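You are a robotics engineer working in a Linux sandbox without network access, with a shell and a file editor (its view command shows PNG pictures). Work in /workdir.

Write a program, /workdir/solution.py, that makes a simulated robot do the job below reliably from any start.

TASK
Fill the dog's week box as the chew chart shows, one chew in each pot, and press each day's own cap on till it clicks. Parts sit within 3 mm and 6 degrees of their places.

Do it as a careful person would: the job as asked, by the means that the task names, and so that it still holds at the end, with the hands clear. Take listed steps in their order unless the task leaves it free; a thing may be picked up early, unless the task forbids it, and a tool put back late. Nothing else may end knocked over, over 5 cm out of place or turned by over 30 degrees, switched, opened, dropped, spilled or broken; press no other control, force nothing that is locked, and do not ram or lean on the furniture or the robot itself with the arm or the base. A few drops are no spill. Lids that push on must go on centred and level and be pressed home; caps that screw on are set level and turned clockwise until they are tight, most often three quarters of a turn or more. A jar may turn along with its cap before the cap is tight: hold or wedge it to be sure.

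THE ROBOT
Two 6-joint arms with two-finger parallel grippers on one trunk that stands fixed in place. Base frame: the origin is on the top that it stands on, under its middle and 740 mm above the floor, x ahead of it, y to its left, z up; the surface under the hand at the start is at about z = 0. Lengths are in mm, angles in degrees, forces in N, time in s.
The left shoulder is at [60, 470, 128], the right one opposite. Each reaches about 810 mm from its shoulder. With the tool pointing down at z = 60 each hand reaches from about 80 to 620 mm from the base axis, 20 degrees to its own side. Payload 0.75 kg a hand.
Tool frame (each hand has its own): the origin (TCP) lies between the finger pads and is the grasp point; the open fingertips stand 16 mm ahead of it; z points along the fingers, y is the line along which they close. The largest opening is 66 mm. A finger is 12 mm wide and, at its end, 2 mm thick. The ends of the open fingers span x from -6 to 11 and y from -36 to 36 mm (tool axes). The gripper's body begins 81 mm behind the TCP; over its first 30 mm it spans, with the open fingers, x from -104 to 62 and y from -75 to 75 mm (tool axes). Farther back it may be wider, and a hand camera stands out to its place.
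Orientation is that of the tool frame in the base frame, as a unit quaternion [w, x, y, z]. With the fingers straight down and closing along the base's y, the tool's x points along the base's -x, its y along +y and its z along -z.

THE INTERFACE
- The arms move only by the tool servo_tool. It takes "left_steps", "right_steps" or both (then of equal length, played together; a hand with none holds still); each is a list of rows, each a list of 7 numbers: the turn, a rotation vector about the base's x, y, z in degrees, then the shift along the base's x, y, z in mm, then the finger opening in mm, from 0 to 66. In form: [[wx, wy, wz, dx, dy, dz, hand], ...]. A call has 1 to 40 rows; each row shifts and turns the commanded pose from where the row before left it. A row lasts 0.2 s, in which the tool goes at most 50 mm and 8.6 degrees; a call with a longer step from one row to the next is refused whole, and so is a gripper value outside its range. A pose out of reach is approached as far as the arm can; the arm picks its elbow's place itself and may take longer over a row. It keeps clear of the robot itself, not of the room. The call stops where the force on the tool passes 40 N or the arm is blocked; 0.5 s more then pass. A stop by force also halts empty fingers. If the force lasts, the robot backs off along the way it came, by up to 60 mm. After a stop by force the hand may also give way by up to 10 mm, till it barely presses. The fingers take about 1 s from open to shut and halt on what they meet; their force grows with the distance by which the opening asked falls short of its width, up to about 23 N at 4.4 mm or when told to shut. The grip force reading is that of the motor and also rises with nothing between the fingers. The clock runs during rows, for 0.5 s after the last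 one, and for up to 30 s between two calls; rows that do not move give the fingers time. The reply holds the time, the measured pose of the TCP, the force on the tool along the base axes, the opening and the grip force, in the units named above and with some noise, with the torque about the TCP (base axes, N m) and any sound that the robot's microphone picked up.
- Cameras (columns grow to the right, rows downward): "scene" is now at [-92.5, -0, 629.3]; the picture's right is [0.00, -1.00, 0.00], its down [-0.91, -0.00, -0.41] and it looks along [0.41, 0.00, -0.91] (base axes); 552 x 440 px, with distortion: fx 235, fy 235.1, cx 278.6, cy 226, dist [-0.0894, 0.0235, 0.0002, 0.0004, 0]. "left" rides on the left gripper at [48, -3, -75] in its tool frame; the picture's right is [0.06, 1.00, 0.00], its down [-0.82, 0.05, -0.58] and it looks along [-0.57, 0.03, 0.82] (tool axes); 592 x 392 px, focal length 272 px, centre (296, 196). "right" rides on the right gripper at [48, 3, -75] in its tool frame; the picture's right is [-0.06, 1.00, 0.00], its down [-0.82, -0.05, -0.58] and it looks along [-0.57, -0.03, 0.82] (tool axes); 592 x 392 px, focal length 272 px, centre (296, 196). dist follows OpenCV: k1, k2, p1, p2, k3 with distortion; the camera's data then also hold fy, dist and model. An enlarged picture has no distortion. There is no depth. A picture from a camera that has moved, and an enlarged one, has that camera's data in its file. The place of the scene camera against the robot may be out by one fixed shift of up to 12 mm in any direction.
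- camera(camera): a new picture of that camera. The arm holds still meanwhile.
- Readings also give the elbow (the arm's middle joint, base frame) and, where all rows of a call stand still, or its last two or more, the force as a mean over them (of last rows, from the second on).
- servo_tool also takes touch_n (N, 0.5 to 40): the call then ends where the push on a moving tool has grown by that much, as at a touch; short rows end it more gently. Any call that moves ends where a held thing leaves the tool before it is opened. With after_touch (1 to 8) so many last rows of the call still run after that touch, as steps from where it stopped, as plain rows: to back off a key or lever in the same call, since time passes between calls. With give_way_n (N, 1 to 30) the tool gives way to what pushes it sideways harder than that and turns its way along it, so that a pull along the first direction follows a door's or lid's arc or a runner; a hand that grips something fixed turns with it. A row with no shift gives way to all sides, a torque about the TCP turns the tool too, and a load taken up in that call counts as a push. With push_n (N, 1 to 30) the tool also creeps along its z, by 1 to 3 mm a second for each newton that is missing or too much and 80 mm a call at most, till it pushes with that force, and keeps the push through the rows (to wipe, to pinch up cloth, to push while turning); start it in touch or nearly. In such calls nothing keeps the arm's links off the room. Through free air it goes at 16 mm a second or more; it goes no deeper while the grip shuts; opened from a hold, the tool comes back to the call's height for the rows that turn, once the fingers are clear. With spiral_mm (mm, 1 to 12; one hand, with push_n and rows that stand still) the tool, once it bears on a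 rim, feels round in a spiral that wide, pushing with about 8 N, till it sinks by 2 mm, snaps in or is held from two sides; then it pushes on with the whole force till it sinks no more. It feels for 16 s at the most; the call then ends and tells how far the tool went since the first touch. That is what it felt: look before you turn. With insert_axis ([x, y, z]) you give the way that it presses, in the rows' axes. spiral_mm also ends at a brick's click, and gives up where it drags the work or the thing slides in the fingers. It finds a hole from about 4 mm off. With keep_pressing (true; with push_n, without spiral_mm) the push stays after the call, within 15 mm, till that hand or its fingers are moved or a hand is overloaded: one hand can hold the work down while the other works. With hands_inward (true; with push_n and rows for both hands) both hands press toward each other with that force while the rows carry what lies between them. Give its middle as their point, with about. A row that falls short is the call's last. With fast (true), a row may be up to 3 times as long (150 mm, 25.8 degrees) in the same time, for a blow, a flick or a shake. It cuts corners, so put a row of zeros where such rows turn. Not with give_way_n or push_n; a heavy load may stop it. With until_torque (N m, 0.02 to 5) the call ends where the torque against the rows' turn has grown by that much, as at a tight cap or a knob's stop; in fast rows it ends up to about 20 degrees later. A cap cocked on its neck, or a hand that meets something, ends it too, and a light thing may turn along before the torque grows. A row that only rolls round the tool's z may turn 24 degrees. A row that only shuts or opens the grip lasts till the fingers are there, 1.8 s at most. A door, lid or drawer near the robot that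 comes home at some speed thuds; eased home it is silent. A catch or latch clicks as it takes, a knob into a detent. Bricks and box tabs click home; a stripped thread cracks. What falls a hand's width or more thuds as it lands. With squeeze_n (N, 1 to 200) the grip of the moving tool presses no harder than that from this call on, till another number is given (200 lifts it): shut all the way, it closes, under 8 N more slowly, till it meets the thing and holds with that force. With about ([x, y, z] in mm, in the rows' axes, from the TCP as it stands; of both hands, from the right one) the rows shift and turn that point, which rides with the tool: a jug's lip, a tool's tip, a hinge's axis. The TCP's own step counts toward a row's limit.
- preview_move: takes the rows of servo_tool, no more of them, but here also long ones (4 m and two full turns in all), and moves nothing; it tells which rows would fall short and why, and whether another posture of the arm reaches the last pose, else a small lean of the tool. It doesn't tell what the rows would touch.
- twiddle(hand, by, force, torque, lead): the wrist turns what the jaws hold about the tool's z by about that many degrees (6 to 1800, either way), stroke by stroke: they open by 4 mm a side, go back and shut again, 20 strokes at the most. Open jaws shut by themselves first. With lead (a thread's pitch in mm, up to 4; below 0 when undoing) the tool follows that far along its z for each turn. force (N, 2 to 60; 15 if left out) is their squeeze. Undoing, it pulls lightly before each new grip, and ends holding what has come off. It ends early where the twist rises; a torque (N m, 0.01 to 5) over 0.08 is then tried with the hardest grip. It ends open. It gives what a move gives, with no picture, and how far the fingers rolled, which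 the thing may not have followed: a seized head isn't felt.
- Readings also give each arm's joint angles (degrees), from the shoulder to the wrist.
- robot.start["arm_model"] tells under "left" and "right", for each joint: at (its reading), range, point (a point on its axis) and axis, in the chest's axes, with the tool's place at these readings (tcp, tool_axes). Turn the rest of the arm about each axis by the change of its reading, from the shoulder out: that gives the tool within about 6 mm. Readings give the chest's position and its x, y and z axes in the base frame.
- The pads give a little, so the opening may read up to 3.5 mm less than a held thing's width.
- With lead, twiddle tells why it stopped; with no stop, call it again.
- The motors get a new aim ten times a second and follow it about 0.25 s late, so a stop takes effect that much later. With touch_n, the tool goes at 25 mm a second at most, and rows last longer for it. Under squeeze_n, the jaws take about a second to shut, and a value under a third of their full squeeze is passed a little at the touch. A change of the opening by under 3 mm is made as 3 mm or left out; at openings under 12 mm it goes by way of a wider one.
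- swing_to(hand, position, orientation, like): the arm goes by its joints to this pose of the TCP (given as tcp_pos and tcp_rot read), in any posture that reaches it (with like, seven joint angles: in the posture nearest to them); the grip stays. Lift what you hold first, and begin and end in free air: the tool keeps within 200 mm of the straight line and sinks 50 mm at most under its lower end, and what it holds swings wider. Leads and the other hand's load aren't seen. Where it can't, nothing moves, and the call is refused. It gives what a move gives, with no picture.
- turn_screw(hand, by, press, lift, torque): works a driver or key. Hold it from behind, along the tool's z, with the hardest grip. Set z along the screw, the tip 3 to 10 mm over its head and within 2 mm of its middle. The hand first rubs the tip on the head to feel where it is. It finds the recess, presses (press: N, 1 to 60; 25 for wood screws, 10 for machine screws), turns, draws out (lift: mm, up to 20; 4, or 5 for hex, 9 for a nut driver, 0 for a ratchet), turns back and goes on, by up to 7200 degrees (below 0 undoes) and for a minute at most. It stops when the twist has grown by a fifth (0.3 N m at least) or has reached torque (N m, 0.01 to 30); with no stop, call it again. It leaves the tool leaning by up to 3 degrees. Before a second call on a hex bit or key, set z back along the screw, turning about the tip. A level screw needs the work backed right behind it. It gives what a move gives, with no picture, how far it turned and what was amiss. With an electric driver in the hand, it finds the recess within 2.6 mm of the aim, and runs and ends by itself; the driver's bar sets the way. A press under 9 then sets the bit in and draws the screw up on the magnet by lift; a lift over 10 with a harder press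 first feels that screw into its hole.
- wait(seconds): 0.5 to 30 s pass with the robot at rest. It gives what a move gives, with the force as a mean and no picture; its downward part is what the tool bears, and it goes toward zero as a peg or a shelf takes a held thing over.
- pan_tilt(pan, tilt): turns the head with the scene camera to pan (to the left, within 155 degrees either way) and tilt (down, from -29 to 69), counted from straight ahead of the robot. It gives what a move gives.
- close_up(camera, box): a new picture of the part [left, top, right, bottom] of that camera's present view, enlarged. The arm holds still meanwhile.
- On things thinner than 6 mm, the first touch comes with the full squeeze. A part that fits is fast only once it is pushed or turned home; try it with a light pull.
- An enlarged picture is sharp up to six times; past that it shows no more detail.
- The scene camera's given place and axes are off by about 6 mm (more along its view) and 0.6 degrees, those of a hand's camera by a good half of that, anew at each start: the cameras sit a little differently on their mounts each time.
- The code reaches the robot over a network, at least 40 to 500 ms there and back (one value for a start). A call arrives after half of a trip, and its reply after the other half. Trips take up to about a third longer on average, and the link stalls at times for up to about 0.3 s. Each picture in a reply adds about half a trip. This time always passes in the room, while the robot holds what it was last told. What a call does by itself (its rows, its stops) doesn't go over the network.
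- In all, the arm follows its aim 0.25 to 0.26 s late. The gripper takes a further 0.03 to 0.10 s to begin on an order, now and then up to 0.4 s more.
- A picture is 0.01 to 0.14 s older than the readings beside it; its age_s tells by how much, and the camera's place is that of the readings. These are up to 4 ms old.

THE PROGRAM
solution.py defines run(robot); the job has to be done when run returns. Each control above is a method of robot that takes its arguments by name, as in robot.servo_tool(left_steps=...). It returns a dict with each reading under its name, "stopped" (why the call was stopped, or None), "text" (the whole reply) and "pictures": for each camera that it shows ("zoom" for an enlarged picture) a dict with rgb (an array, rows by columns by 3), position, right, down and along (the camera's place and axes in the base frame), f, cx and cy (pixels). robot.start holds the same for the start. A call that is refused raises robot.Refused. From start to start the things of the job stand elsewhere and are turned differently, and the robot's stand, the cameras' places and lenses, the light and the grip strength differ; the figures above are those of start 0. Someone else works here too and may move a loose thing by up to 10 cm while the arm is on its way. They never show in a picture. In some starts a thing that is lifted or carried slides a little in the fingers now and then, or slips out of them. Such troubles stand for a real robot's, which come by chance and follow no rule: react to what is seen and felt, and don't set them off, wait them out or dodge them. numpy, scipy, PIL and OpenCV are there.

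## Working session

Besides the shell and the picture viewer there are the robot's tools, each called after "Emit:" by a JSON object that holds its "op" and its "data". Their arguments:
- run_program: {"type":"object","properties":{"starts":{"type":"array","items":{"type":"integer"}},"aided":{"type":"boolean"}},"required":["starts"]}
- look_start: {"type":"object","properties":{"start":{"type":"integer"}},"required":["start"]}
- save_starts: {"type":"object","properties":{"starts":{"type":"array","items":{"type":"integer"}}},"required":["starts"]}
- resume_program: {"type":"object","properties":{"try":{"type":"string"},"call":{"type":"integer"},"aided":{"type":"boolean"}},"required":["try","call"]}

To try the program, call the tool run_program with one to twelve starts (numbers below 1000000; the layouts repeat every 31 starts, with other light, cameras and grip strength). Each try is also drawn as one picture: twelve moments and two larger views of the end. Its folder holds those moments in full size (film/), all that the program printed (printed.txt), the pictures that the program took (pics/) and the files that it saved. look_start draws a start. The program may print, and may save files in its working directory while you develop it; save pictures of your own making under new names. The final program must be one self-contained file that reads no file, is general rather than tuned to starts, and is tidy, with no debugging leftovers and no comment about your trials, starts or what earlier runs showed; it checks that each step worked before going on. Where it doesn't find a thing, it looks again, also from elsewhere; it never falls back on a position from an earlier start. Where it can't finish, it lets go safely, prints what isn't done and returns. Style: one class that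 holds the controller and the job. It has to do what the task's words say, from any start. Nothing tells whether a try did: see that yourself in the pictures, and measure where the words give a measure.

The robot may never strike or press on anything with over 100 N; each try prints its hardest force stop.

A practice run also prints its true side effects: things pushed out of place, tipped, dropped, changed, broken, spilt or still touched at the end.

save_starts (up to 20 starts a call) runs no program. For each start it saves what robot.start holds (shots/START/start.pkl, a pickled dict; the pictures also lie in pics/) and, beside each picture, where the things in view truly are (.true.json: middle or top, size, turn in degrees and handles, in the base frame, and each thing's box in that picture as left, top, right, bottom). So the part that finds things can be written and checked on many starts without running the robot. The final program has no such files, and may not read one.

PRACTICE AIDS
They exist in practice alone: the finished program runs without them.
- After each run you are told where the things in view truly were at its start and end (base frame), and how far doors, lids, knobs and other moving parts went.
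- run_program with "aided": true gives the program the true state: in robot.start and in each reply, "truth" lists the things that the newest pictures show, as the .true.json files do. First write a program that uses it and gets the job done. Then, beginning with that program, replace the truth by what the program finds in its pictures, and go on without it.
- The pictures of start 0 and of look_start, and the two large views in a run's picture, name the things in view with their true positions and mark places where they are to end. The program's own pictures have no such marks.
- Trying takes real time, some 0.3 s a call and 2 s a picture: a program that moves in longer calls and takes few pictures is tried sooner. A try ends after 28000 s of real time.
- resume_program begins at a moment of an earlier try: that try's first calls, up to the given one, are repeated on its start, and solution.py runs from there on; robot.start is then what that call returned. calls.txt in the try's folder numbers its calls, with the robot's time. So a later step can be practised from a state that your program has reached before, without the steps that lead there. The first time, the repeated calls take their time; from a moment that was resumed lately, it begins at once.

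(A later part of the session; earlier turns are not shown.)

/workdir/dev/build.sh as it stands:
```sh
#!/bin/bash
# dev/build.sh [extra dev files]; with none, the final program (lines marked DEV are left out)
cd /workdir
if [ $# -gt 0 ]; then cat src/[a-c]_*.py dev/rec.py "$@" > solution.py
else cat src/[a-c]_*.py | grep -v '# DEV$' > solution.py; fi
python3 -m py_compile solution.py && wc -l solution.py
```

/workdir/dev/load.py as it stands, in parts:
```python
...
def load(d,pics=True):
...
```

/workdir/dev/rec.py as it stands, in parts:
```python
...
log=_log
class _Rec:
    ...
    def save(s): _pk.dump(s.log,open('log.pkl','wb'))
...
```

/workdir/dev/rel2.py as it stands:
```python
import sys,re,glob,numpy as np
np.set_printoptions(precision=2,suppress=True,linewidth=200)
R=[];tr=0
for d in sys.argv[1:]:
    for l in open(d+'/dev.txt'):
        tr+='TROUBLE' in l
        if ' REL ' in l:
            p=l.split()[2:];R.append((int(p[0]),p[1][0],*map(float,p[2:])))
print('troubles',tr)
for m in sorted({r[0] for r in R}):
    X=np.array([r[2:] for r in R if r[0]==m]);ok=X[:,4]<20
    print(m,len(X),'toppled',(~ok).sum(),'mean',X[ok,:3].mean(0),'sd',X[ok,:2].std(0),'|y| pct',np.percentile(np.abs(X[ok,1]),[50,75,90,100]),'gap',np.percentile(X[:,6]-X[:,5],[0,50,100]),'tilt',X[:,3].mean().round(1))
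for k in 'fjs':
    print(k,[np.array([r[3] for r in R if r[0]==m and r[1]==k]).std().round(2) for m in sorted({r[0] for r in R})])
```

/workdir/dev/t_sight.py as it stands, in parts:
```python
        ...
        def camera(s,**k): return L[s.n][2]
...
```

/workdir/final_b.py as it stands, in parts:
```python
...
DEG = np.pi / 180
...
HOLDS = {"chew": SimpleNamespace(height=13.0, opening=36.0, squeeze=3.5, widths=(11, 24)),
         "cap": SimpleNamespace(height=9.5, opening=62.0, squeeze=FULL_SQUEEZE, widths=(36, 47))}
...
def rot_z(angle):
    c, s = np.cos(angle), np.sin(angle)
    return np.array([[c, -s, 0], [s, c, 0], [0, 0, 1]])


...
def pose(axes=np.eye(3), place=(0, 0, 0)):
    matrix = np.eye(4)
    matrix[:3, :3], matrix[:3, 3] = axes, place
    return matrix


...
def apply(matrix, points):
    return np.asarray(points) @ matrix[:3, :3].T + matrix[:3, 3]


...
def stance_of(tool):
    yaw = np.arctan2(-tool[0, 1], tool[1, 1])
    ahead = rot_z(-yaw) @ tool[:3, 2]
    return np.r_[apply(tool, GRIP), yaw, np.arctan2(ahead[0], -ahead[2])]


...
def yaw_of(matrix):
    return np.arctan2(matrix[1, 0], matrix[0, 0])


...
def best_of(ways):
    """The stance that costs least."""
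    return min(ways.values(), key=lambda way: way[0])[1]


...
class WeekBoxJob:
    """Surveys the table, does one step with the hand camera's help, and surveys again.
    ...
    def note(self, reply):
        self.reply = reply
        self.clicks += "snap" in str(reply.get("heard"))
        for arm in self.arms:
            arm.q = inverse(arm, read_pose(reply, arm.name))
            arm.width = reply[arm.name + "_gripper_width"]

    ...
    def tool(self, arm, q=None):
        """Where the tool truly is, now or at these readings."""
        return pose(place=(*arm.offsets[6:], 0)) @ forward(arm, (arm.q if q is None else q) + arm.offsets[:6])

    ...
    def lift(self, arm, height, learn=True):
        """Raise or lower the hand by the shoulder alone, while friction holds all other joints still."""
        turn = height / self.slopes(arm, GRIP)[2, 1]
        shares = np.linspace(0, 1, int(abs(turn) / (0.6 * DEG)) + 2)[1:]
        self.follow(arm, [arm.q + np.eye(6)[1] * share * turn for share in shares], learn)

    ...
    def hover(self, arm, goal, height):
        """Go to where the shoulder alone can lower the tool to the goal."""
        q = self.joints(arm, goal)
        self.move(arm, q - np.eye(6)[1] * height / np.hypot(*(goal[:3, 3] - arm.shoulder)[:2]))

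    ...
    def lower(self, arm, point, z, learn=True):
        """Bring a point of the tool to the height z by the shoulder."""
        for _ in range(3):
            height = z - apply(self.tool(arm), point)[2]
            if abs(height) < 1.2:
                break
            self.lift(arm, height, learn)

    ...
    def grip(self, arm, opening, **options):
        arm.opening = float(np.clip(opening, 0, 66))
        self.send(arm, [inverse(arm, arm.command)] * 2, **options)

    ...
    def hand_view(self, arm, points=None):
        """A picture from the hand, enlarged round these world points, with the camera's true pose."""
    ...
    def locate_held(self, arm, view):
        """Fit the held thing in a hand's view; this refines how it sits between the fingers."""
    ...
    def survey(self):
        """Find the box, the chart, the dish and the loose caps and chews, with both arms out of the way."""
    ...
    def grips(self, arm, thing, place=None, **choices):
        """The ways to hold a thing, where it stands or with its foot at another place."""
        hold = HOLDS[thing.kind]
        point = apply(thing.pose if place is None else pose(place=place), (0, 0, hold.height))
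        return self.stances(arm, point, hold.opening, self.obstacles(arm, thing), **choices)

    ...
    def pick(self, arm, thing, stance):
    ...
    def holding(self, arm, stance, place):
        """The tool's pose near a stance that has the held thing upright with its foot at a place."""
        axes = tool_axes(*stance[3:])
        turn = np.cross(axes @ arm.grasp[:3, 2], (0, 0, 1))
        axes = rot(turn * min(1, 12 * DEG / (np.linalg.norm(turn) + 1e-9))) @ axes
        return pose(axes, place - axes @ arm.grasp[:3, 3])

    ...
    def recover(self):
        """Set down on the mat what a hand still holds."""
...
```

```bash
cd /workdir && cat src/b_vision.py
```

```text
# ---------------------------------------------------------------- shapes

def ring(radius, z, sides=48, middle=(0, 0)):
    angles = np.arange(sides) * 2 * np.pi / sides
    return np.c_[middle[0] + radius * np.cos(angles), middle[1] + radius * np.sin(angles), np.full(sides, z)]


def rounded(half, corner, z, middle=(0, 0)):
    """The border of a level rectangle with rounded corners."""
    arc = ring(corner, z, 24) @ rot_z(np.pi / 24).T
    arc[:, :2] += np.sign(arc[:, :2]) * (np.array(half) - corner) + middle
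    return arc


def pot_middle(day, z=POT_TOP):
    return np.array([(day - 3) * POT_PITCH, POT_Y, z])


def cap_shape():
    """A cap with the middle of its lower edge at the origin."""
    return np.vstack([ring(CAP_RADIUS, 0), ring(CAP_RADIUS, HEIGHT - 1.5), ring(CAP_RADIUS - 1.5, HEIGHT)])


def chew_shape(kind, lying):
    """A chew with the middle of its foot at the origin and a flat side or, if it lies, an end facing y."""
    sides, width, corner = CHEWS[kind]

    def level(z, inset):
        arcs = ring(corner - inset, z, 24) @ rot_z(np.pi / 24).T
        bearings = (np.floor((np.arange(24) + 0.5) * sides / 24 - sides / 4) + sides / 4 + 0.5) * 2 * np.pi / sides
        reach = (width / 2 - corner) / np.cos(np.pi / sides)
        return arcs + reach * np.c_[np.cos(bearings), np.sin(bearings), 0 * bearings]
    fillet = ((0, 1.9), (0.55, 0.55), (1.9, 0))
    points = np.vstack([level(z, inset) for edge, inset in fillet for z in (edge, HEIGHT - edge)])
    return points[:, [0, 2, 1]] + (0, -HEIGHT / 2, width / 2) if lying else points


def loose_shape(thing):
    return cap_shape() if thing.kind == "cap" else chew_shape(thing.colour, thing.lying)


def on_chart(points):
    """Points of the sheet (from its top left corner, right and down) in the chart's frame."""
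    points = np.asarray(points, float)
    up = CHART_SIZE[1] - points[..., 1]
    return np.stack([points[..., 0] - CHART_SIZE[0] / 2, up * np.sin(CHART_LEAN), 2 + up * np.cos(CHART_LEAN)], -1)


def chart_row(day):
    return 57 + 36.85 * day


def chart_parts():
    sheet = on_chart([(x, y) for x in (0, CHART_SIZE[0]) for y in (0, CHART_SIZE[1])])
    labels = [(on_chart(rounded((41.5, 15.2), 7, 0, (58.2, chart_row(day)))), DAYS[day]) for day in range(7)]
    return [(sheet, "grey")] + labels


def fingertip_outline(side, opening):
    """The corners of a fingertip's outline as the hand's camera sees it."""
    corners = np.array([(11.5, 9.8, 2), (8.7, 1.85, 16), (8.7, 0, 16), (-1.2, 0, 16), (-6.2, 0.85, 2)])
    return (corners + (0, opening / 2, 0)) * (1, side, 1)


def finger_shapes(side, opening):
    """A finger and the links beside it."""
    root, links = (np.array([(x, y + opening / 2, z) for x, z in ((near, -40), (-25, -49)) for y in ys]) * (1, side, 1)
                   for near, ys in ((20, (5, 29)), (25, (20, 70))))
    return np.vstack([fingertip_outline(side, opening), root]), links


def box_parts(eye, capped=()):
    """The week box as convex (points, colour) parts, those first that are covered when seen from eye."""
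    board = [rounded((BOARD_HALF[0] - inset, BOARD_HALF[1] - inset), 4 - inset, z)
             for z, inset in ((0, 2), (2, 0), (BOARD_TOP - 2.4, 0), (BOARD_TOP - 1, 0.6), (BOARD_TOP - 0.4, 2))]
    sides = [(x, y, z) for x in np.linspace(-160, 160, 9) for y in (-BOARD_HALF[1], BOARD_HALF[1]) for z in (2, 12)]
    parts = [(np.vstack(board + [sides]), "wood")]
    parts += [(rounded((20, 10), 5, BOARD_TOP, (pot_middle(day)[0], LABEL_Y)), DAYS[day]) for day in range(7)]
    for day in sorted(range(7), key=lambda day: -abs(pot_middle(day)[0] - eye[0])):
        levels = ((POT_RADIUS, BOARD_TOP - 0.4), (POT_RADIUS, POT_TOP - 0.7), (POT_RADIUS - 0.7, POT_TOP))
        parts.append((np.vstack([ring(r, z, 48, pot_middle(day)) for r, z in levels]), "grey"))
        if day in capped:
            parts.append((cap_shape() + pot_middle(day, CAP_SEAT), DAYS[day]))
    return parts


_DBG = []  # DEV
# ---------------------------------------------------------------- pictures

def tint(rgb):
    """A colour without its brightness, so that shadows do not change it."""
    rgb = np.asarray(rgb, np.float32)
    red, green, blue = rgb[..., 0], rgb[..., 1], rgb[..., 2]
    total = red + green + blue + 10
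    return np.stack([(red - green) / total, (red + green - 2 * blue) / (1.73 * total)], -1)


def likeness(tints, colour, glare=0.0):
    """How well the tints agree with a colour, from 0 to 1; glare may take that share of its saturation."""
    hue, least, most = COLOURS[colour]
    least *= 1 - glare
    along, aside = np.moveaxis(tints @ rot_z(hue * DEG)[:2, :2].astype(np.float32), -1, 0)
    paler, deeper = np.maximum(least - along, 0) / max(0.3 * least, 0.025), np.maximum(along - most, 0) / 0.04
    return np.exp(-(paler ** 2 + deeper ** 2 + (aside / (0.035 + 0.07 * np.abs(along))) ** 2) / 2)


def white_balance(picture):
    """Channel gains that give the mat, the commonest green in the picture, its colour in white light."""
    pixels = cv2.blur(picture["rgb"].astype(np.float32), (5, 5))[::3, ::3].reshape(-1, 3)
    pixels = pixels[(pixels[:, 1] > 40) & (pixels[:, 1] < 115) & (pixels[:, 1] > 1.1 * pixels[:, 0])]
    tints, middle = tint(pixels), tint(MAT)
    for spread in (0.06, 0.04, 0.025, 0.02, 0.02):
        weights = np.exp(-((tints - middle) ** 2).sum(1) / (2 * spread ** 2))
        middle = weights @ tints / weights.sum()
    gains = np.array(MAT) / (weights @ pixels)
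    return (gains / gains.mean()).astype(np.float32)


def make_view(picture, gains):
    rgb = picture["rgb"] * gains
    return SimpleNamespace(rgb=rgb, tints=tint(cv2.GaussianBlur(rgb, (0, 0), 0.8)), f=picture["f"],
                           centre=np.array([picture["cx"], picture["cy"]]) - 0.5,
                           size=np.array(rgb.shape[1::-1]), pose=picture_pose(picture), covers=[])


def join_tiles(tiles):
    """One wide picture from enlarged parts of a camera's view."""
    size, f, centre = (1440, 800), 600.0, (720.0, 460.0)
    wide = dict(tiles[0], f=f, cx=centre[0], cy=centre[1])
    total, weights = np.zeros((*size[::-1], 3), np.float32), np.full((*size[::-1], 1), 1e-6, np.float32)

    def lens(picture):
        inner = np.array([[picture["f"], 0, picture["cx"] - 0.5], [0, picture["f"], picture["cy"] - 0.5], [0, 0, 1]])
        return inner @ picture_pose(picture)[:3, :3].T
    for tile in tiles:
        rows, columns = (np.minimum(np.arange(count), np.arange(count)[::-1]) for count in tile["rgb"].shape[:2])
        weight = np.minimum.outer(rows, columns).astype(np.float32)[..., None] ** 2
        warp = lens(wide) @ np.linalg.inv(lens(tile))
        total += cv2.warpPerspective(tile["rgb"] * weight, warp, size)
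        weights += cv2.warpPerspective(weight, warp, size)[..., None]
    return dict(wide, rgb=total / weights)


def project(view, points):
    """Pixels of points that are given in the camera's frame."""
    return points[..., :2] / np.maximum(points[..., 2:], 1) * view.f + view.centre


def sample(image, pixels, outside=0.0):
    pixels = np.asarray(pixels, np.float32)
    return cv2.remap(image, pixels[..., 0], pixels[..., 1], cv2.INTER_LINEAR, borderValue=(outside,) * 4)


def silhouette(view, points):
    """Those of the points (camera frame) that make up the outline, clockwise, and their pixels."""
    points = points[points[:, 2] > 12]
    if len(points) < 3:
        return points[:0], np.zeros((0, 2))
    pixels = project(view, points)
    order = cv2.convexHull(pixels.astype(np.float32), returnPoints=False).ravel()
    return points[order], pixels[order]


def paint(view, shapes):
    """For each pixel the number of the last shape (camera frame) that covers it, else -1."""
    owner = np.full(view.size[::-1], -1, np.int16)
    for number, points in enumerate(shapes):
        pixels = silhouette(view, points)[1]
        if len(pixels) > 2:
            cv2.fillConvexPoly(owner, np.round(pixels * 4).astype(np.int32), number, shift=2)
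    return owner


def visible_border(view, parts, placing, covers, spacing):
    """Points (parts' frame) on the visible borders between colours, their outward normals and parts."""
    shapes = [apply(placing, points) for points, _ in parts]
    owner = paint(view, shapes + list(covers))
    colours = np.array([colour for _, colour in parts] + [""] * (len(covers) + 1))
    found = [(np.zeros((0, 3)), np.zeros((0, 2)), np.zeros(0, int))]
    for number, shape in enumerate(shapes):
        corners, pixels = silhouette(view, shape)
        if len(corners) < 3:
            continue
        sides = np.roll(pixels, -1, 0) - pixels
        lengths = np.hypot(*sides.T) + 1e-9
        marks = np.arange(0, lengths.sum(), spacing)
        side = np.minimum(np.searchsorted(np.cumsum(lengths), marks), len(sides) - 1)
        share = (1 - (np.cumsum(lengths)[side] - marks) / lengths[side])[:, None]
        first, second = corners[side], np.roll(corners, -1, 0)[side]
        share = share * first[:, 2:] / (share * first[:, 2:] + (1 - share) * second[:, 2:])
        points = first + share * (second - first)
        normals = sides[side][:, ::-1] * (1, -1) / lengths[side, None]
        at = project(view, points)
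        keep = ((at > 5) & (at < view.size - 6)).all(1)
        points, normals, at = points[keep], normals[keep], at[keep]
        within, beyond = (owner[tuple(np.round(at + reach * normals).astype(int).T[::-1])] for reach in (-2.5, 3.5))
        keep = (within == number) & (beyond < number) & (colours[beyond] != colours[number])
        found.append((points[keep], normals[keep], np.full(keep.sum(), number)))
    points, normals, numbers = (np.concatenate(column) for column in zip(*found))
    return apply(inv(placing), points), normals, numbers


def find_edges(view, pixels, normals, colours, reach):
    """How far along each normal its colour ends, and how clearly (0 to 1)."""
    band = 7
    offsets = np.arange(-2 * reach - band, 2 * reach + band + 1) / 2
    lines = pixels[:, None] + offsets[:, None] * normals[:, None]
    across = normals[:, None, ::-1] * (1, -1)
    rgb = sum(sample(view.rgb, lines + side * across) for side in (-1, 0, 1)) / 3
    tints = tint(gaussian_filter1d(rgb, 1.0, axis=1))
    like = np.zeros(tints.shape[:2], np.float32)
    for colour in set(colours):
        like[colours == colour] = likeness(tints[colours == colour], colour)
    like = uniform_filter1d(like, band, axis=1)
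    drop = like[:, :-band - 1] - like[:, band + 1:]
    places = offsets[(band + 1) // 2:-(band + 1) // 2]
    best = (drop * np.exp(-(places / reach) ** 2 / 2)).argmax(1)
    rows = np.arange(len(best))
    slope = np.linalg.norm(gaussian_filter1d(rgb, 1.6, axis=1, order=1), axis=2)
    near = np.abs(offsets - places[best, None]) <= 2
    peak = np.clip((slope * near).argmax(1), 1, len(offsets) - 2)
    before, top, after = slope[rows, peak - 1], slope[rows, peak], slope[rows, peak + 1]
    between = np.clip((before - after) / np.minimum(2 * (before - 2 * top + after), -1e-6), -1, 1)
    return offsets[peak] + between / 2, drop[rows, best] * ((top >= before) & (top >= after))


def fit_outline(view, parts, placing, expected, spread, covers, reaches, spacing=4.0):
    """Move the parts from their placing in the camera's frame till their outlines lie on colour borders.

    spread is the covariance of the step from the expected placing, in the parts' frame. The result holds the
    new placing, what the picture alone tells about such a step (weight) and the share of the outline found.
    """
    colours = np.array([colour for _, colour in parts])
    prior = np.linalg.inv(spread)
    for reach in reaches:
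        points, normals, numbers = visible_border(view, parts, placing, covers, spacing)
        if len(points) < 12:
            return SimpleNamespace(placing=expected, weight=np.zeros((6, 6)), share=0.0)
        pixels = project(view, apply(placing, points))
        offsets, clarity = find_edges(view, pixels, normals, colours[numbers], reach)
        edges = pixels + offsets[:, None] * normals
        for scale in (reach / 1.5, reach / 2.5, reach / 4, reach / 5):
            seen = apply(placing, points)
            misses = ((edges - project(view, seen)) * normals).sum(1)
            pull = np.c_[normals, -(normals * seen[:, :2]).sum(1) / seen[:, 2]] * view.f / seen[:, 2:]
            pull = pull @ placing[:3, :3]
            slopes = np.c_[pull, np.cross(points, pull)]
            trust = np.clip(2.5 * clarity - 0.4, 0, 1) / (1 + (misses / scale) ** 2) ** 2
            weight = (slopes.T * trust) @ slopes / 2.5
            strayed = step_of(inv(expected) @ placing)
            step = np.linalg.solve(weight + prior, slopes.T @ (trust * misses) / 2.5 - prior @ strayed)
            placing = placing @ small_pose(step)
    found = (clarity > 0.25) & (np.abs(misses) < np.maximum(1.3, 0.45 * view.f / seen[:, 2]))
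    labels = clarity[np.isin(colours[numbers], DAYS)] > 0.25
    share = min(found.mean(), 1.5 * (labels.sum() + 5) / (len(labels) + 5))
    _DBG[:] = points, edges, found, misses, numbers, clarity  # DEV
    return SimpleNamespace(placing=placing, weight=weight, share=share)


def fit_cap(view, colour, expected, shifts, tilts):
    """The placing near the expected one at which a cap's rims lie on edges and its top has its colour.

    shifts and tilts tell how far it may be off. Its wall mirrors what is round it, so edges of any kind count.
    """
    rims = np.vstack([ring(CAP_RADIUS - 1.5, HEIGHT, 64), ring(CAP_RADIUS, HEIGHT - 1.5, 40), ring(CAP_RADIUS, 0, 40)])
    pixels = project(view, apply(expected, rims))
    along = project(view, apply(expected, rims @ rot_z(0.01).T)) - pixels
    facing = (rims[:, :2] * (inv(expected)[:3, 3] - rims)[:, :2]).sum(1) > 0
    covered = cv2.dilate(paint(view, view.covers), np.ones((7, 7))).astype(np.float32)
    keep = (facing | (rims[:, 2] > 0)) & (sample(covered, pixels[None])[0] == -1)
    if keep.sum() < 20:
        return SimpleNamespace(placing=expected, score=0.0, found=False)
    down, right = (along[keep] * (-1, 1) / np.linalg.norm(along[keep], axis=1)[:, None]).T
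    rows, columns = np.gradient(cv2.GaussianBlur(view.rgb, (0, 0), 0.8), axis=(0, 1))
    energy = np.dstack([(columns * columns).sum(2), (columns * rows).sum(2), (rows * rows).sum(2)])
    energy = energy / (energy[..., :1] + energy[..., 2:] + 150)
    face = likeness(view.tints, colour, 0.5).astype(np.float32)
    top, points = expected @ pose(place=(0, 0, HEIGHT)), np.vstack([ring(18, HEIGHT, 24), rims[keep]]) - (0, 0, HEIGHT)
    spread = np.r_[shifts, np.array(tilts) * DEG, 1e-4]
    random, middle, doubt = np.random.default_rng(0), np.zeros(6), np.diag(spread ** 2)
    for blur in (4, 3, 2, 2, 1.4, 1.4, 1, 0.6, 0.6, 0.3, 0.3):
        steps = random.multivariate_normal(middle, doubt, 600)
        tried = points @ Rotation.from_rotvec(steps[:, 3:]).as_matrix().transpose(0, 2, 1) + steps[:, None, :3]
        pixels = project(view, apply(top, tried))
        edges = sample(cv2.GaussianBlur(energy, (0, 0), blur), pixels[:, 24:])
        edges = (edges * np.c_[right ** 2, 2 * right * down, down ** 2]).sum(2).mean(1)
        within = sample(face, pixels[:, :24]).mean(1)
        unlikely = 0.003 * np.log1p((3 * steps / spread) ** 2).sum(1) + 0.008 * ((steps / spread)[:, 3:5] ** 2).sum(1)
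        best = np.argsort(edges + 0.3 * within - unlikely)[-50:]
        middle, doubt = steps[best].mean(0), 1.5 * np.cov(steps[best].T)
    placing = top @ small_pose(middle) @ pose(place=(0, 0, -HEIGHT))
    edges, within = edges[best].mean(), within[best].mean()
    _capfit(view, colour, expected, placing, edges, within)  # DEV
    return SimpleNamespace(placing=placing, score=edges + 0.3 * within, found=edges > 0.3 and within > 0.7)


def find_cap(view, colour, rough):
    """Fit a cap that lies near this placing, at any height and slant."""
    tilts = [(0, 0, 0), *ring(28 * DEG, 0, 6)]
    starts = [rough @ pose(place=(0, 0, HEIGHT)) @ pose(rot(tilt)) @ pose(place=(0, 0, -HEIGHT)) for tilt in tilts]
    fits = [fit_cap(view, colour, start, (9, 9, 9), (10, 10)) for start in starts]
    fits.sort(key=lambda fit: -fit.score)
    fits = [fit_cap(view, colour, fit.placing, (2, 2, 4), (5, 5)) for fit in fits[:3]]
    return max(fits, key=lambda fit: fit.score)


def colour_maps(view, colours, blur):
    return {colour: cv2.GaussianBlur(likeness(view.tints, colour).astype(np.float32), (0, 0), blur)
            for colour in colours}


def border_scores(view, maps, parts, placing, covers, steps, band):
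    """For each small step from a placing, how well the parts' colours end within band pixels of their borders."""
    points, normals, numbers = visible_border(view, parts, placing, covers, 6.0 if len(parts) > 1 else 3.0)
    if len(points) < 12:
        return np.full(len(steps), -1.0)
    colours = np.array([colour for _, colour in parts])[numbers]
    pixels = project(view, apply(placing, points + steps[:, None, :3] + np.cross(steps[:, None, 3:], points)))
    return sum(side * sample(maps[colour], (pixels - band * side * normals)[:, colours == colour]).sum(1)
               for colour in set(colours) for side in (1, -1)) / len(points)


def best_shift(view, parts, placing, covers, reach, turns):
    """The placing, shifted and turned in the parts' xy plane, at which their colours end at their borders."""
    line = np.linspace(-reach, reach, 21)
    steps = np.array([(x, y, 0, 0, 0, 0) for x in line for y in line])
    maps = colour_maps(view, {colour for _, colour in parts}, 1.2)
    placings = [placing @ pose(rot_z(turn)) for turn in turns]
    scores = np.array([border_scores(view, maps, parts, turned, covers, steps, 2.5) for turned in placings])
    turn, step = np.unravel_index(scores.argmax(), scores.shape)
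    return placings[turn] @ small_pose(steps[step]) if scores.max() > 0 else placing


def best_step(view, parts, placing, covers, spread):
    """The step from a placing, likely by this covariance, after which the parts' colours end at their borders."""
    random, steps = np.random.default_rng(0), np.zeros((1, 6))
    for scale, band in ((1.4, 9), (0.6, 7), (0.3, 5), (0.15, 4), (0.08, 3)):
        steps = random.choice(steps, 1500) + scale * random.multivariate_normal(np.zeros(6), spread, 1500)
        maps = colour_maps(view, {colour for _, colour in parts}, band / 2)
        scores = border_scores(view, maps, parts, placing, covers, steps, band)
        steps = steps[np.argsort(scores - 0.004 * (steps @ np.linalg.inv(spread) * steps).sum(1))[-15:]]
    return steps[-1]


def search_table(view, probes, xs, ys, yaws):
    """The pose on the table at which the probes (points, colour, weight) best show their colours."""
    maps, best = colour_maps(view, {colour for _, colour, _ in probes}, 2.0), (-np.inf, None)
    places = np.array([(x, y, 0) for x in xs for y in ys])
    for yaw in yaws:
        scores = 0
        for points, colour, weight in probes:
            pixels = project(view, apply(inv(view.pose), points @ rot_z(yaw).T + places[:, None]))
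            scores += weight * sample(maps[colour], pixels).mean(1)
        if scores.max() > best[0]:
            best = (scores.max(), pose(rot_z(yaw), places[scores.argmax()]))
    return best[1]


def level_pose(found, z=0.0):
    return pose(rot_z(yaw_of(found)), [*found[:2, 3], z])


def refine_on_table(view, parts, rough, least=0.4):
    """The pose near a rough one at which the parts fit a wide view, at the height that their size gives."""
    placing, spread = inv(view.pose) @ level_pose(rough), np.diag(np.r_[10, 10, 10, 0.4 * DEG, 0.4 * DEG, 4 * DEG] ** 2)
    fit = fit_outline(view, parts, placing, placing, spread, [], (10, 6, 4, 3))
    _log('scene fit', parts[0][1], fit.share)  # DEV
    found = view.pose @ fit.placing
    return level_pose(found, found[2, 3]) if fit.share > least else None


def find_box(view, capped, last=None):
    """The week box's pose; it is looked for where it was last seen, then on the whole table."""
    def refine(rough, least):
        return refine_on_table(view, box_parts(apply(inv(rough), view.pose[:3, 3]), capped), rough, least)

    found = None if last is None else refine(last, 0.62)
    if found is not None:
        return found
    label = np.array([(x, y, BOARD_TOP) for x in (-14, 0, 14) for y in (LABEL_Y - 7, LABEL_Y + 6)])
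    board = [(x, y) for x in np.linspace(-161, 161, 8) for y in (-38, 36)]
    board += [(x, y) for x in (-165, 165) for y in (-20, 0, 20)]
    probes = [(np.c_[board, np.full(len(board), BOARD_TOP)], "wood", 5)]
    for day in range(7):
        probes.append((label + pot_middle(day) * (1, 0, 0), DAYS[day], 0.5 if day in capped else 1))
        if day in capped:
            probes.append((ring(15, CAP_SEAT + HEIGHT, 6, pot_middle(day)), DAYS[day], 1))
    rough = search_table(view, probes, np.arange(40, 560, 8), np.arange(-400, 400, 8), np.arange(0, 360, 5) * DEG)
    return refine(rough, 0.4)


def find_chart(view):
    probes = [(on_chart([(x, chart_row(day) + y) for x in (24, 92) for y in (-8, 8)]), DAYS[day], 1)
              for day in range(7)]
    probes.append((on_chart([(x, y) for x in (110, 410) for y in (10, 150, 290)]), "grey", 4))
    rough = search_table(view, probes, np.arange(300, 720, 8), np.arange(-400, 400, 8), np.arange(-140, -39, 4) * DEG)
    return refine_on_table(view, chart_parts(), rough)


def chew_shown(view, points):
    """Which chew's colour these world points have, if any."""
    tints = sample(view.tints, project(view, apply(inv(view.pose), points))[None])[0]
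    shares = {kind: likeness(tints, kind).mean() for kind in CHEWS}
    kind = max(shares, key=shares.get)
    return kind if shares[kind] > 0.3 else None


def read_chart(view, chart):
    """Each day's chew, by the symbol beside the day's label."""
    return [chew_shown(view, apply(chart, on_chart(ring(6, 0, 12, (135, chart_row(day)))))) for day in range(7)]


def from_above(view, level, half, covers):
    """The view laid on the xy plane of a pose, at 2 mm a pixel, without what the covers (camera frame) hide."""
    xs, ys = np.meshgrid(*(np.arange(-reach, reach, 2.0) for reach in half))
    points = apply(level, np.dstack([xs, ys, 0 * xs]))
    pixels = project(view, apply(inv(view.pose), points))
    free = (paint(view, covers) < 0).astype(np.float32)[..., None]
    return SimpleNamespace(tints=sample(view.tints * free, pixels), points=points,
                           brightness=sample(view.rgb * free, pixels).mean(2))


def news(above, before):
    """A view from above with all left blank that looks as it did before."""
    lighter = np.log((above.brightness + 20) / (before.brightness + 20))
    change = np.hypot(np.linalg.norm(above.tints - before.tints, axis=2) / 0.07, (lighter - np.median(lighter)) / 0.3)
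    changed = cv2.morphologyEx((change > 1).astype(np.uint8), cv2.MORPH_OPEN, np.ones((3, 3), np.uint8))
    changed = cv2.morphologyEx(changed, cv2.MORPH_CLOSE, np.ones((9, 9), np.uint8))
    return SimpleNamespace(tints=above.tints * changed[..., None], points=above.points)


def on_mat(above):
    """A view from above with all left blank that lies beyond the table."""
    mat = (likeness(above.tints, "mat") > 0.5).astype(np.uint8)
    mat = cv2.morphologyEx(mat, cv2.MORPH_OPEN, np.ones((15, 15), np.uint8))
    if mat.any():
        cv2.fillConvexPoly(mat, cv2.convexHull(cv2.findNonZero(mat)), 1)
    return SimpleNamespace(tints=above.tints * mat[..., None], points=above.points, brightness=above.brightness * mat)


def split_blob(pixels, count):
    """Split a blob's pixels into so many equal parts along its length."""
    spread = pixels - pixels.mean(0)
    return np.array_split(pixels[np.argsort(spread @ np.linalg.eigh(spread.T @ spread)[1][:, -1])], count)


def find_spots(above, colour):
    """Places of things of this colour and size in a view from above, the likeliest first."""
    area = 400 if colour in CHEWS else 1900
    like = likeness(above.tints, colour)
    mask = cv2.morphologyEx((like > 0.5).astype(np.uint8), cv2.MORPH_CLOSE, np.ones((3, 3), np.uint8))
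    spots = []
    for outline in cv2.findContours(mask, cv2.RETR_EXTERNAL, cv2.CHAIN_APPROX_SIMPLE)[0]:
        if cv2.contourArea(outline) * 4 < 0.15 * area:
            continue
        blob = np.argwhere(cv2.fillConvexPoly(np.zeros_like(mask), cv2.convexHull(outline), 1))
        for part in split_blob(blob, 2 if colour in CHEWS and 4 * len(blob) > 1.8 * area else 1):
            inside, sides = tuple(part.T), np.array(cv2.minAreaRect(part.astype(np.int32))[1]) + 1
            roundness = min(1, 1.5 * sides.min() / sides.max())
            quality = like[inside].mean() * np.exp(-np.log(4 * len(part) / area) ** 2) * roundness
            if quality > 0.2:
                spots.append((quality, above.points[inside].mean(0)))
    return [place for _, place in sorted(spots, key=lambda spot: -spot[0])]


def find_dish(above):
    white = (likeness(above.tints, "grey") > 0.5) & (above.brightness > 85)
    mask = cv2.morphologyEx(white.astype(np.uint8), cv2.MORPH_CLOSE, np.ones((5, 5), np.uint8))
    outlines = cv2.findContours(mask, cv2.RETR_EXTERNAL, cv2.CHAIN_APPROX_SIMPLE)[0]
    for outline in sorted(outlines, key=cv2.contourArea)[::-1]:
        middle, sides, angle = cv2.minAreaRect(above.points[outline[:, 0, 1], outline[:, 0, 0], :2].astype(np.float32))
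        if np.abs(np.sort(sides)[::-1] - 2 * np.array(DISH_HALF)).max() < 35:
            return pose(rot_z((angle + 90 * (sides[0] < sides[1])) * DEG), [*middle, 0])
    return None


def match_corners(view, corners, reach):
    """The shift in pixels that lays a line through these corners on edges, and how strong those are."""
    slopes = np.gradient(cv2.GaussianBlur(np.log(view.rgb + 25), (0, 0), 1.0), axis=(0, 1))
    patches = []
    for first, second in zip(corners, corners[1:]):
        length = np.linalg.norm(second - first)
        along = (second - first) / length
        edges = np.tanh(4 * np.linalg.norm(slopes[1] * along[1] - slopes[0] * along[0], axis=2)).astype(np.float32)
        patches += [cv2.getRectSubPix(edges, (2 * reach + 1,) * 2, tuple(first + way * along))
                    for way in np.arange(0.5, length, 1.5)]
    scores = np.mean(patches, 0)
    row, column = np.unravel_index(scores[1:-1, 1:-1].argmax(), (2 * reach - 1,) * 2)
    peak = scores[row:row + 3, column:column + 3]
    between = [(a - c) / (2 * (a - 2 * b + c) - 1e-9) for a, b, c in (peak[1], peak[:, 1])]
    return np.array([column, row]) + 1 + np.clip(between, -1, 1) - reach, peak[1, 1]


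def find_fingers(view, placing, opening):
    """The shift of the tool from this placing in the camera's frame, and how far to trust it."""
    slopes, misses, strengths = [], [], []
    for side in (-1, 1):
        corners = apply(placing, fingertip_outline(side, opening))
        pixels = project(view, corners)
        shift, strength = match_corners(view, pixels, int(0.08 * view.f))
        slopes.append(np.c_[np.eye(2), (view.centre - pixels[2] - shift) / view.f])
        misses.append(-slopes[-1] @ corners[2])
        strengths.append(strength)
    shift, left_over = np.linalg.lstsq(np.vstack(slopes), np.concatenate(misses), rcond=None)[:2]
    return shift, min(strengths) ** 2 / (1 + left_over.sum() ** 2)
```

```bash
cd /workdir && ls runs/02[0-4]*/log.pkl | tr '\n' ' '; echo; for r in 020 021; do python3 dev/rel2.py runs/${r}_start* 2>&1 | tail -12; done; python3 dev/rel.py runs/022_start* 2>&1 | tail -45; cat dev/lib.py dev/boxes.py dev/steps.py dev/show.py; python3 -c "import mujoco" 
```

```text
runs/020_start39/log.pkl runs/020_start56/log.pkl runs/020_start59/log.pkl runs/020_start61/log.pkl runs/020_start68/log.pkl runs/022_start100/log.pkl runs/022_start115/log.pkl runs/022_start48/log.pkl runs/022_start51/log.pkl runs/022_start52/log.pkl runs/022_start54/log.pkl runs/022_start58/log.pkl runs/022_start62/log.pkl runs/022_start63/log.pkl runs/022_start64/log.pkl runs/022_start65/log.pkl runs/022_start66/log.pkl runs/024_start203/log.pkl runs/024_start208/log.pkl 
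troubles 1
0 79 toppled 0 mean [  0.03   0.65 -16.28] sd [0.44 1.18] |y| pct [0.85 1.39 2.22 4.06] gap [4.8 5.  5.3] tilt 0.5
1 80 toppled 0 mean [ -0.07   0.41 -16.09] sd [0.46 1.26] |y| pct [0.59 1.41 2.19 5.55] gap [ 9.8  9.9 10.3] tilt 0.6
2 80 toppled 0 mean [  0.     0.56 -16.12] sd [0.4  1.21] |y| pct [0.84 1.41 2.21 4.39] gap [17.8 18.  18.3] tilt 0.5
3 80 toppled 0 mean [ -0.05   0.59 -16.39] sd [0.41 1.15] |y| pct [0.84 1.41 2.22 3.6 ] gap [39.8 39.9 40.3] tilt 0.4
f [np.float64(1.14), np.float64(1.36), np.float64(1.15), np.float64(1.24)]
j [np.float64(1.43), np.float64(1.42), np.float64(1.63), np.float64(1.01)]
s [np.float64(0.84), np.float64(0.74), np.float64(0.71), np.float64(1.04)]
troubles 0
f []
j []
s []
02266 j d6 lean  -2 tilt  1 est -0.1  0.5 z29.0 | before -0.5  0.5 | after -4.1  0.9 | w 17.1 22.1 | tcp -0.0 0.1 -0.1
02258 j d6 lean   1 tilt  1 est -0.3  0.4 z29.3 | before  0.2 -0.2 | after  0.4 -3.8 | w 17.1 22.1 | tcp -0.1 0.0 0.0
02251 j d4 lean   0 tilt  1 est  1.3 -0.5 z28.9 | before  1.8 -0.7 | after  2.3 -2.0 | w 17.1 22.1 | tcp 0.0 1.1 0.1
022115 s d2 lean  -0 tilt  1 est  0.3 -0.5 z32.2 | before  0.8  1.1 | after  2.2 -2.2 | w 16.1 21.0 | tcp 0.1 -0.1 0.1
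02264 j d1 lean   0 tilt  1 est -1.9  0.8 z29.6 | before -0.2 -0.5 | after -1.8 -2.2 | w 16.9 21.8 | tcp 0.4 -0.3 0.1
02251 s d2 lean  21 tilt  1 est  0.5  0.9 z29.6 | before -1.6  1.4 | after -2.5  1.1 | w 16.1 21.1 | tcp -0.4 -1.1 -0.1
02262 j d4 lean  10 tilt  1 est -0.3  0.1 z29.8 | before  1.0  0.3 | after  0.2 -2.6 | w 17.2 22.0 | tcp 0.1 -0.1 0.4
02263 j d4 lean   9 tilt  1 est  1.0 -0.2 z29.2 | before  1.0  0.7 | after  2.3  1.1 | w 17.2 22.2 | tcp 0.2 0.3 0.0
02265 j d4 lean   1 tilt  1 est  1.9 -0.3 z29.9 | before  2.0  1.0 | after  2.4 -0.3 | w 17.2 22.2 | tcp 0.6 0.2 -0.2
02264 j d4 lean   2 tilt  1 est  0.4 -0.0 z29.8 | before  0.6  0.1 | after  1.0 -2.1 | w 17.1 22.1 | tcp 0.1 -0.1 0.1
02265 j d1 lean   1 tilt  1 est  0.1 -0.1 z31.6 | before  1.3  1.9 | after  1.3  1.9 | w 17.2 21.8 | tcp -0.1 0.2 0.1
02248 f d0 lean   2 tilt  0 est  0.3 -0.2 z30.0 | before -1.8  1.4 | after -1.0  2.0 | w 15.2 20.2 | tcp 0.1 -0.0 0.2
02251 j d6 lean  -0 tilt  1 est  0.3 -0.1 z29.6 | before  0.8 -1.2 | after  1.7 -1.3 | w 17.0 22.0 | tcp -0.1 -0.4 0.2
022100 f d0 lean   4 tilt  1 est  0.4  0.0 z31.0 | before  1.4  1.6 | after  1.4  1.6 | w 15.1 20.3 | tcp -0.1 0.0 0.0
02266 f d0 lean  -2 tilt  2 est  1.0  0.0 z30.7 | before  1.4  1.6 | after  1.4  1.6 | w 15.4 20.3 | tcp 0.2 0.1 0.0
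022115 f d0 lean  -0 tilt  1 est  0.8  0.2 z31.1 | before  1.7  2.0 | after  2.0  0.6 | w 15.4 20.3 | tcp -0.1 0.2 0.2
02254 j d6 lean  -1 tilt  1 est  0.1 -0.1 z30.2 | before  0.6 -1.9 | after  0.6 -1.9 | w 17.0 22.1 | tcp -0.2 -0.0 -0.2
02252 j d1 lean   1 tilt  1 est  0.7 -0.2 z30.0 | before  0.6  0.4 | after  0.9 -1.8 | w 17.3 22.3 | tcp 0.3 0.6 0.0
02254 f d0 lean  -0 tilt  1 est  0.0  0.1 z30.8 | before -0.4  0.8 | after  0.3 -1.9 | w 14.9 19.9 | tcp 0.0 0.0 0.0
02265 s d2 lean  -9 tilt  1 est -0.0 -0.0 z30.3 | before  0.1  1.7 | after  1.8  0.7 | w 16.4 21.4 | tcp 0.1 0.1 0.1
02254 j d3 lean  10 tilt  1 est -0.4 -0.2 z29.2 | before -0.1  0.9 | after  0.6 -1.8 | w 17.2 22.3 | tcp -0.1 -0.5 0.1
02252 j d6 lean  -0 tilt  1 est  0.4 -0.7 z31.5 | before  1.1 -1.5 | after  1.1 -1.5 | w 17.3 22.4 | tcp 0.2 0.1 0.3
f 12 est [0.22 0.14] [0.55 0.2 ] before [0.18 1.11] [1.13 0.81] after [0.37 0.55] [0.98 1.02] after-est [0.15 0.42] [0.71 1.07] tilt [1. 2. 2.]
j 48 est [0.12 0.11] [0.62 0.38] before [0.28 0.13] [0.8 1.1] after [ 0.31 -0.28] [1.15 1.15] after-est [ 0.19 -0.39] [0.88 1.19] tilt [1. 2. 3.]
s 24 est [0.06 0.08] [0.47 0.42] before [0.04 0.29] [0.63 0.95] after [0.06 0.12] [1.05 0.69] after-est [-0.01  0.03] [0.98 0.66] tilt [1. 2. 2.]
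-40 -6 1 after-est [1.81 0.7 ] [0. 0.]
-6 6 59 after-est [ 0.13 -0.17] [0.88 1.16]
6 16 14 after-est [ 0.3  -0.21] [0.61 1.04]
16 40 10 after-est [-0.32 -0.07] [1.02 0.63]
tilt -1 1 67 after-est [ 0.15 -0.23] [0.94 1.14]
tilt 1 2 16 after-est [0.04 0.2 ] [0.67 0.78]
tilt 2 3 1 after-est [-0.12 -0.25] [0. 0.]
day 0 12 after-est [0.15 0.42] [0.71 1.07] est z 30.0 true z before-est 0.1
day 1 12 after-est [ 0.35 -0.25] [0.7  1.25] est z 29.9 true z before-est 0.2
day 2 12 after-est [-0.15  0.08] [1.23 0.69] est z 30.0 true z before-est 0.2
day 3 12 after-est [ 0.29 -0.46] [0.59 0.62] est z 29.4 true z before-est 0.1
day 4 12 after-est [ 0.29 -0.36] [0.51 1.21] est z 29.7 true z before-est 0.0
day 5 12 after-est [ 0.14 -0.02] [0.59 0.63] est z 29.2 true z before-est 0.1
day 6 12 after-est [-0.19 -0.49] [1.35 1.48] est z 29.3 true z before-est 0.1
import glob
exec(''.join(open(f).read() for f in sorted(glob.glob('/workdir/src/[ab]_*.py'))))
from load import load
from mont import mont
np.set_printoptions(linewidth=200,suppress=True,precision=2)
def read_pose(r,name): return pose(Rotation.from_quat(np.roll(r[name+'_tcp_rot'],-1)).as_matrix(),r[name+'_tcp_pos'])
def draw(view,fit,k=1):
    im=np.clip(view.rgb[:,:,::-1]*1.3,0,255).astype(np.uint8).copy()
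    if k!=1: im=cv2.resize(im,None,fx=k,fy=k)
    if hasattr(fit,'dbg'):
        for u,ok in zip(project(view,apply(fit.placing,fit.dbg[0])),fit.dbg[2]): cv2.circle(im,tuple(np.round(((u+.5)*k-.5)*16).astype(int)),18,(0,255,0) if ok else (255,0,255),-1,cv2.LINE_AA,4)
    return im

_log=_capfit=lambda *a:None
# boxes.py rundir : the box's pose at each survey of an unaided run
import sys,re,json
from lib import *
from steps import steps
def pic(f):
    p=json.load(open(f[:-4]+'.json'));p['rgb']=cv2.imread(f)[:,:,::-1].copy();return p
if __name__=='__main__':
  for d in sys.argv[1:]:
    s,P,T=steps(d);last=None;out=[];capped=set()
    for m in re.finditer('zzzzzz',s):
        a=m.start()+1;p=join_tiles([pic(P[a+k]) for k in range(6)]);v=make_view(p,white_balance(p))
        if last is not None:
            for day in range(7):
                top=np.vstack([ring(r,44,16,pot_middle(day)) for r in (12,16)])
                if likeness(sample(v.tints,project(v,apply(inv(v.pose)@last,top))[None])[0],DAYS[day]).mean()>.45: capped.add(day)
        b=find_box(v,capped,last)
        if last is not None and np.linalg.norm((b-last)[:2,3])>1.5: out.append(f'{a}:{(b-last)[:2,3].round()}')
        last=b
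    print(d,*out)
# steps.py rundir : the calls of an unaided run between surveys, in short
import sys,re,glob,os
def steps(d):
    C=[l.split() for l in open(d+'/calls.txt')];s=''.join({'servo_tool':'s','camera':'C','close_up':'z','pan_tilt':'p'}[c[3]] for c in C)
    F=sorted([f for f in glob.glob(d+'/pics/*.png') if not os.path.basename(f).startswith('000_')],key=lambda f:int(os.path.basename(f).split('_')[0]))
    idx=[i+1 for i,c in enumerate(s) if c in 'Cz'];F=F[len(F)-len(idx):]
    return s,dict(zip(idx,F)),[float(c[1]) for c in C]
if __name__=='__main__':
    for d in sys.argv[1:]:
        s,P,T=steps(d);ns=[m.start() for m in re.finditer('zzzzzz',s)];print(d,len(P))
        print(' '.join(f'{a+1}({b-a})' for a,b in zip(ns,ns[1:]+[len(s)])))
# show.py cols width run:call ... : pictures of an unaided run
import sys,cv2,numpy as np
from steps import steps
from mont import mont
ims=[]
for a in sys.argv[3:]:
    d,n=a.split(':');s,P,T=steps('runs/'+d)
    for k in ([int(n)] if '-' not in n else [k for k in range(int(n.split('-')[0]),int(n.split('-')[1])+1) if k in P]):
        im=cv2.imread(P[k]);im=(255*np.clip(im/230,0,1)**.75).astype(np.uint8);cv2.putText(im,f'{d[9:]}:{k}',(5,30),0,1,(0,255,255),2);ims.append(im)
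cv2.imwrite('dev/m.png',mont(ims,int(sys.argv[1]),int(sys.argv[2])))
```

```bash
cd /workdir && cp dev/inpot.pkl dev/inpot26.pkl && cd dev && python3 t_inpot2.py inpot25.pkl inpot26.pkl; python3 t_inpot2.py inpot22.pkl
```

```text
all [1.22 0.  ] [0.74 1.3 ]
left flea 17 [ 1.1  -0.67] [0.76 1.05]
left joint 69 [1.28 0.38] [0.7  1.18]
left skin 35 [1.52 0.39] [0.7  0.77]
right flea 7 [ 1.31 -0.26] [0.96 0.31]
right joint 27 [ 0.74 -1.04] [0.63 1.8 ]
right skin 12 [1.14 0.18] [0.42 0.68]
lean -40 6 109 [ 1.08 -0.13] [0.65 1.48]
lean 6 16 35 [1.36 0.04] [0.66 0.77]
lean 16 40 23 [1.62 0.61] [0.99 0.73]
roll -0.2789251746263972 1.0650318287903655 0.10319007163223011
leave-one-out by run+arm [0.79 1.17]
[ 0  3  0  1  4 11 15 21 37 36 18 10  3  3  1  1  1]
[ 0  0  0  0  0  0  0  5  6 31 48 44 23  5  2  3  0]
all [0.97 0.  ] [0.75 0.91]
left flea 9 [ 1.15 -0.19] [0.39 1.05]
left joint 44 [1.17 0.08] [0.79 0.87]
left skin 21 [0.84 0.15] [0.69 0.87]
right flea 5 [ 0.79 -0.08] [0.73 0.33]
right joint 12 [ 0.56 -0.33] [0.74 1.09]
right skin 7 [ 0.73 -0.11] [0.53 0.77]
lean -40 6 64 [ 0.82 -0.03] [0.69 0.93]
lean 6 16 22 [ 1.21 -0.08] [0.51 1.01]
lean 16 40 12 [1.34 0.29] [1.09 0.33]
roll -0.20711169531574675 1.002819695365449 0.2506847869155329
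leave-one-out by run+arm [0.91 0.98]
[ 0  0  1  0  5  5  4 20 21 30  6  3  1  2  0  0  0]
[ 0  0  0  0  0  0  2  4  8 23 24 28  6  2  0  1  0]
pic-truth [0.71 0.01] [0.75 0.94] common sd [np.float64(0.77), np.float64(0.78)] truth sd [1.09 1.12]
```

```bash
cd /workdir && cat > dev/exp_rel2.py <<'E'

def run(robot):
    robot=_Rec(robot);job=WeekBoxJob(robot);t0=_time.time()
    def truth(arm,place):
        robot.camera(camera=arm.name);c=[t for t in robot.now if t['name'].endswith('chew')]
        return min(c,key=lambda t:np.hypot(*(np.array(t['centre'])[:2]-place[:2])))
    def rows(arm,ws,**k):
        job.note(robot.servo_tool(**{arm.name+'_steps':[[0,0,0,0,0,0,float(w)] for w in ws]},**k));arm.opening=float(ws[-1])
    # name, grip height, fall
    V=[('base',13,16),('soft',13,16),('ramp',13,16),('hard',13,16),('high12',17,12),('high8',17,8),('base8',13,8),('low',8,21)]
    try:
        job.survey()
        for kind in ('joint','flea','joint','skin','joint'):
            for i in range(16):
                try:
                    if i==0 or fresh:
                        job.recover();job.survey();HOLDS['chew'].height=13.
                        opts=[(min(w[0] for w in ways.values())-(a.name=='right')*1.5,a,t) for t in job.loose if t.colour==kind for a in job.arms for ways in [job.grips(a,t)] if ways]
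                        _,arm,thing=min(opts,key=lambda o:o[0]);home=thing.pose[:3,3].copy()
                    fresh=False
                    name,HOLDS['chew'].height,fall=V[i%8]
                    job.pick(arm,thing,best_of(job.grips(arm,thing)))
                    st=stance_of(job.tool(arm));job.locate_held(arm,job.hand_view(arm))
                    job.hover(arm,job.holding(arm,st,np.r_[home[:2],4+fall]),12)
                    job.lower(arm,arm.grasp[:3,3],4+fall,learn=False)
                    if name=='soft': rows(arm,[0]*4,squeeze_n=1)
                    if name=='hard': rows(arm,[0]*4,squeeze_n=6)
                    foot=apply(job.tool(arm),arm.grasp[:3,3]);a=truth(arm,foot);w=arm.width;f=job.reply[arm.name+'_grip_force']
                    if name=='ramp': rows(arm,np.linspace(w-.8,w+3.2,24))
                    else: job.grip(arm,w+5)
                    w1=arm.width;b=truth(arm,foot);arm.held=None
                    d=rot_z(-st[3])@(np.array(b['centre'])-a['centre'])
                    log('REL',name,kind,arm.name,*d,a['tilt'],b['tilt'],w,w1,b['yaw']-a['yaw'],f,st[4]/DEG,job.tool(arm)[2,1]/DEG,*(arm.grasp[:3,3]),arm.grasp[1,2]/DEG)
                    job.lift(arm,26);job.grip(arm,36,squeeze_n=200)
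                    thing.pose=pose(rot_z(yaw_of(thing.pose)),np.r_[foot[:2],4])
                except RuntimeError as e: log('TROUBLE',name,e);fresh=True
                if _time.time()-t0>2400: return
    except Exception: log('CRASH',_tb.format_exc());print(_tb.format_exc()[-600:])
    finally: robot.save()
E
dev/build.sh dev/exp_rel2.py; cat dev/load.py; python3 - <<'E'
import pickle
L=pickle.load(open('/workdir/runs/022_start48/log.pkl','rb'))
for l in L:
    if l[2].get('truth'): print(l[2]['truth'][:3]);break
print([l[2]['text'] for l in L if l[0]=='servo_tool'][20])
E
```

```text
1693 solution.py
import pickle,glob,cv2,os
def load(d,pics=True):
    L=pickle.load(open(d+'/log.pkl','rb'))
    if not pics: return L
    F=sorted(glob.glob(d+'/pics/*.png'),key=lambda f:int(os.path.basename(f).split('_')[0]))
    st=[f for f in F if os.path.basename(f).startswith('000_')]; F=[f for f in F if f not in st]
    n=sum(len(l[2]['pictures']) for l in L[1:]); F=F[len(F)-n:]
    for c,p in L[0][2]['pictures'].items():
        f=f'{d}/pics/000_{c}.png'
        if os.path.exists(f): p['rgb']=cv2.imread(f)[:,:,::-1].copy()
    for l in L[1:]:
        for c,p in l[2]['pictures'].items():
            f=F.pop(0); assert f.endswith(f'_{c}.png'),(f,c); p['rgb']=cv2.imread(f)[:,:,::-1].copy(); p['file']=f
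    return L
[{'name': 'week box', 'centre': [321.0, -88.0, 18.0], 'size': [340.0, 85.0, 36.0], 'yaw': 96.0, 'tilt': 0, 'foot_top_z': [0.0, 36.0]}, {'name': 'flea chew', 'centre': [161.0, 230.0, 12.0], 'size': [20.0, 20.0, 16.0], 'yaw': -94.0, 'tilt': 0, 'foot_top_z': [4.0, 20.0]}, {'name': 'joint chew', 'centre': [195.0, 199.0, 12.0], 'size': [18.0, 18.0, 16.0], 'yaw': -69.0, 'tilt': 0, 'foot_top_z': [4.0, 20.0]}]
time_s: 80.2
left_tcp_pos: [257.3, 595.2, 197.6]
left_tcp_rot: [-0.005, -0.26, 0.965, 0.008]
left_force: [2.1, 2.5, 0.4]
left_ft_torque: [-0.15, 0.1, -0.01]
left_gripper_width: 62.3
left_grip_force: 0.1
left_joint angles: [-31.5, -23.2, 0.0, 119.0, -1.0, 84.6, -1.3]
left_elbow: [6.0, 437.0, 427.2]
right_tcp_pos: [156.5, 4.9, 126.2]
right_tcp_rot: [0.004, -0.608, 0.794, 0.006]
right_force: [1.7, 8.7, 2.7]
right_ft_torque: [-0.32, 0.02, 0.02]
right_gripper_width: 36.1
right_grip_force: 0.1
right_joint angles: [78.5, 26.1, 0.0, 72.6, 0.2, 80.5, 3.5]
right_elbow: [96.9, -288.0, 371.1]
right joints allow a turn about the tool's z of: [170.0, -170.0]
chest position: [0.1, -0.1, 128.0]
chest axes: [[1.0, 0.0, 0.0], [0.0, 1.0, 0.0], [0.0, 0.0, 1.0]]
head pan, tilt: [-0.1, 60.0]
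```

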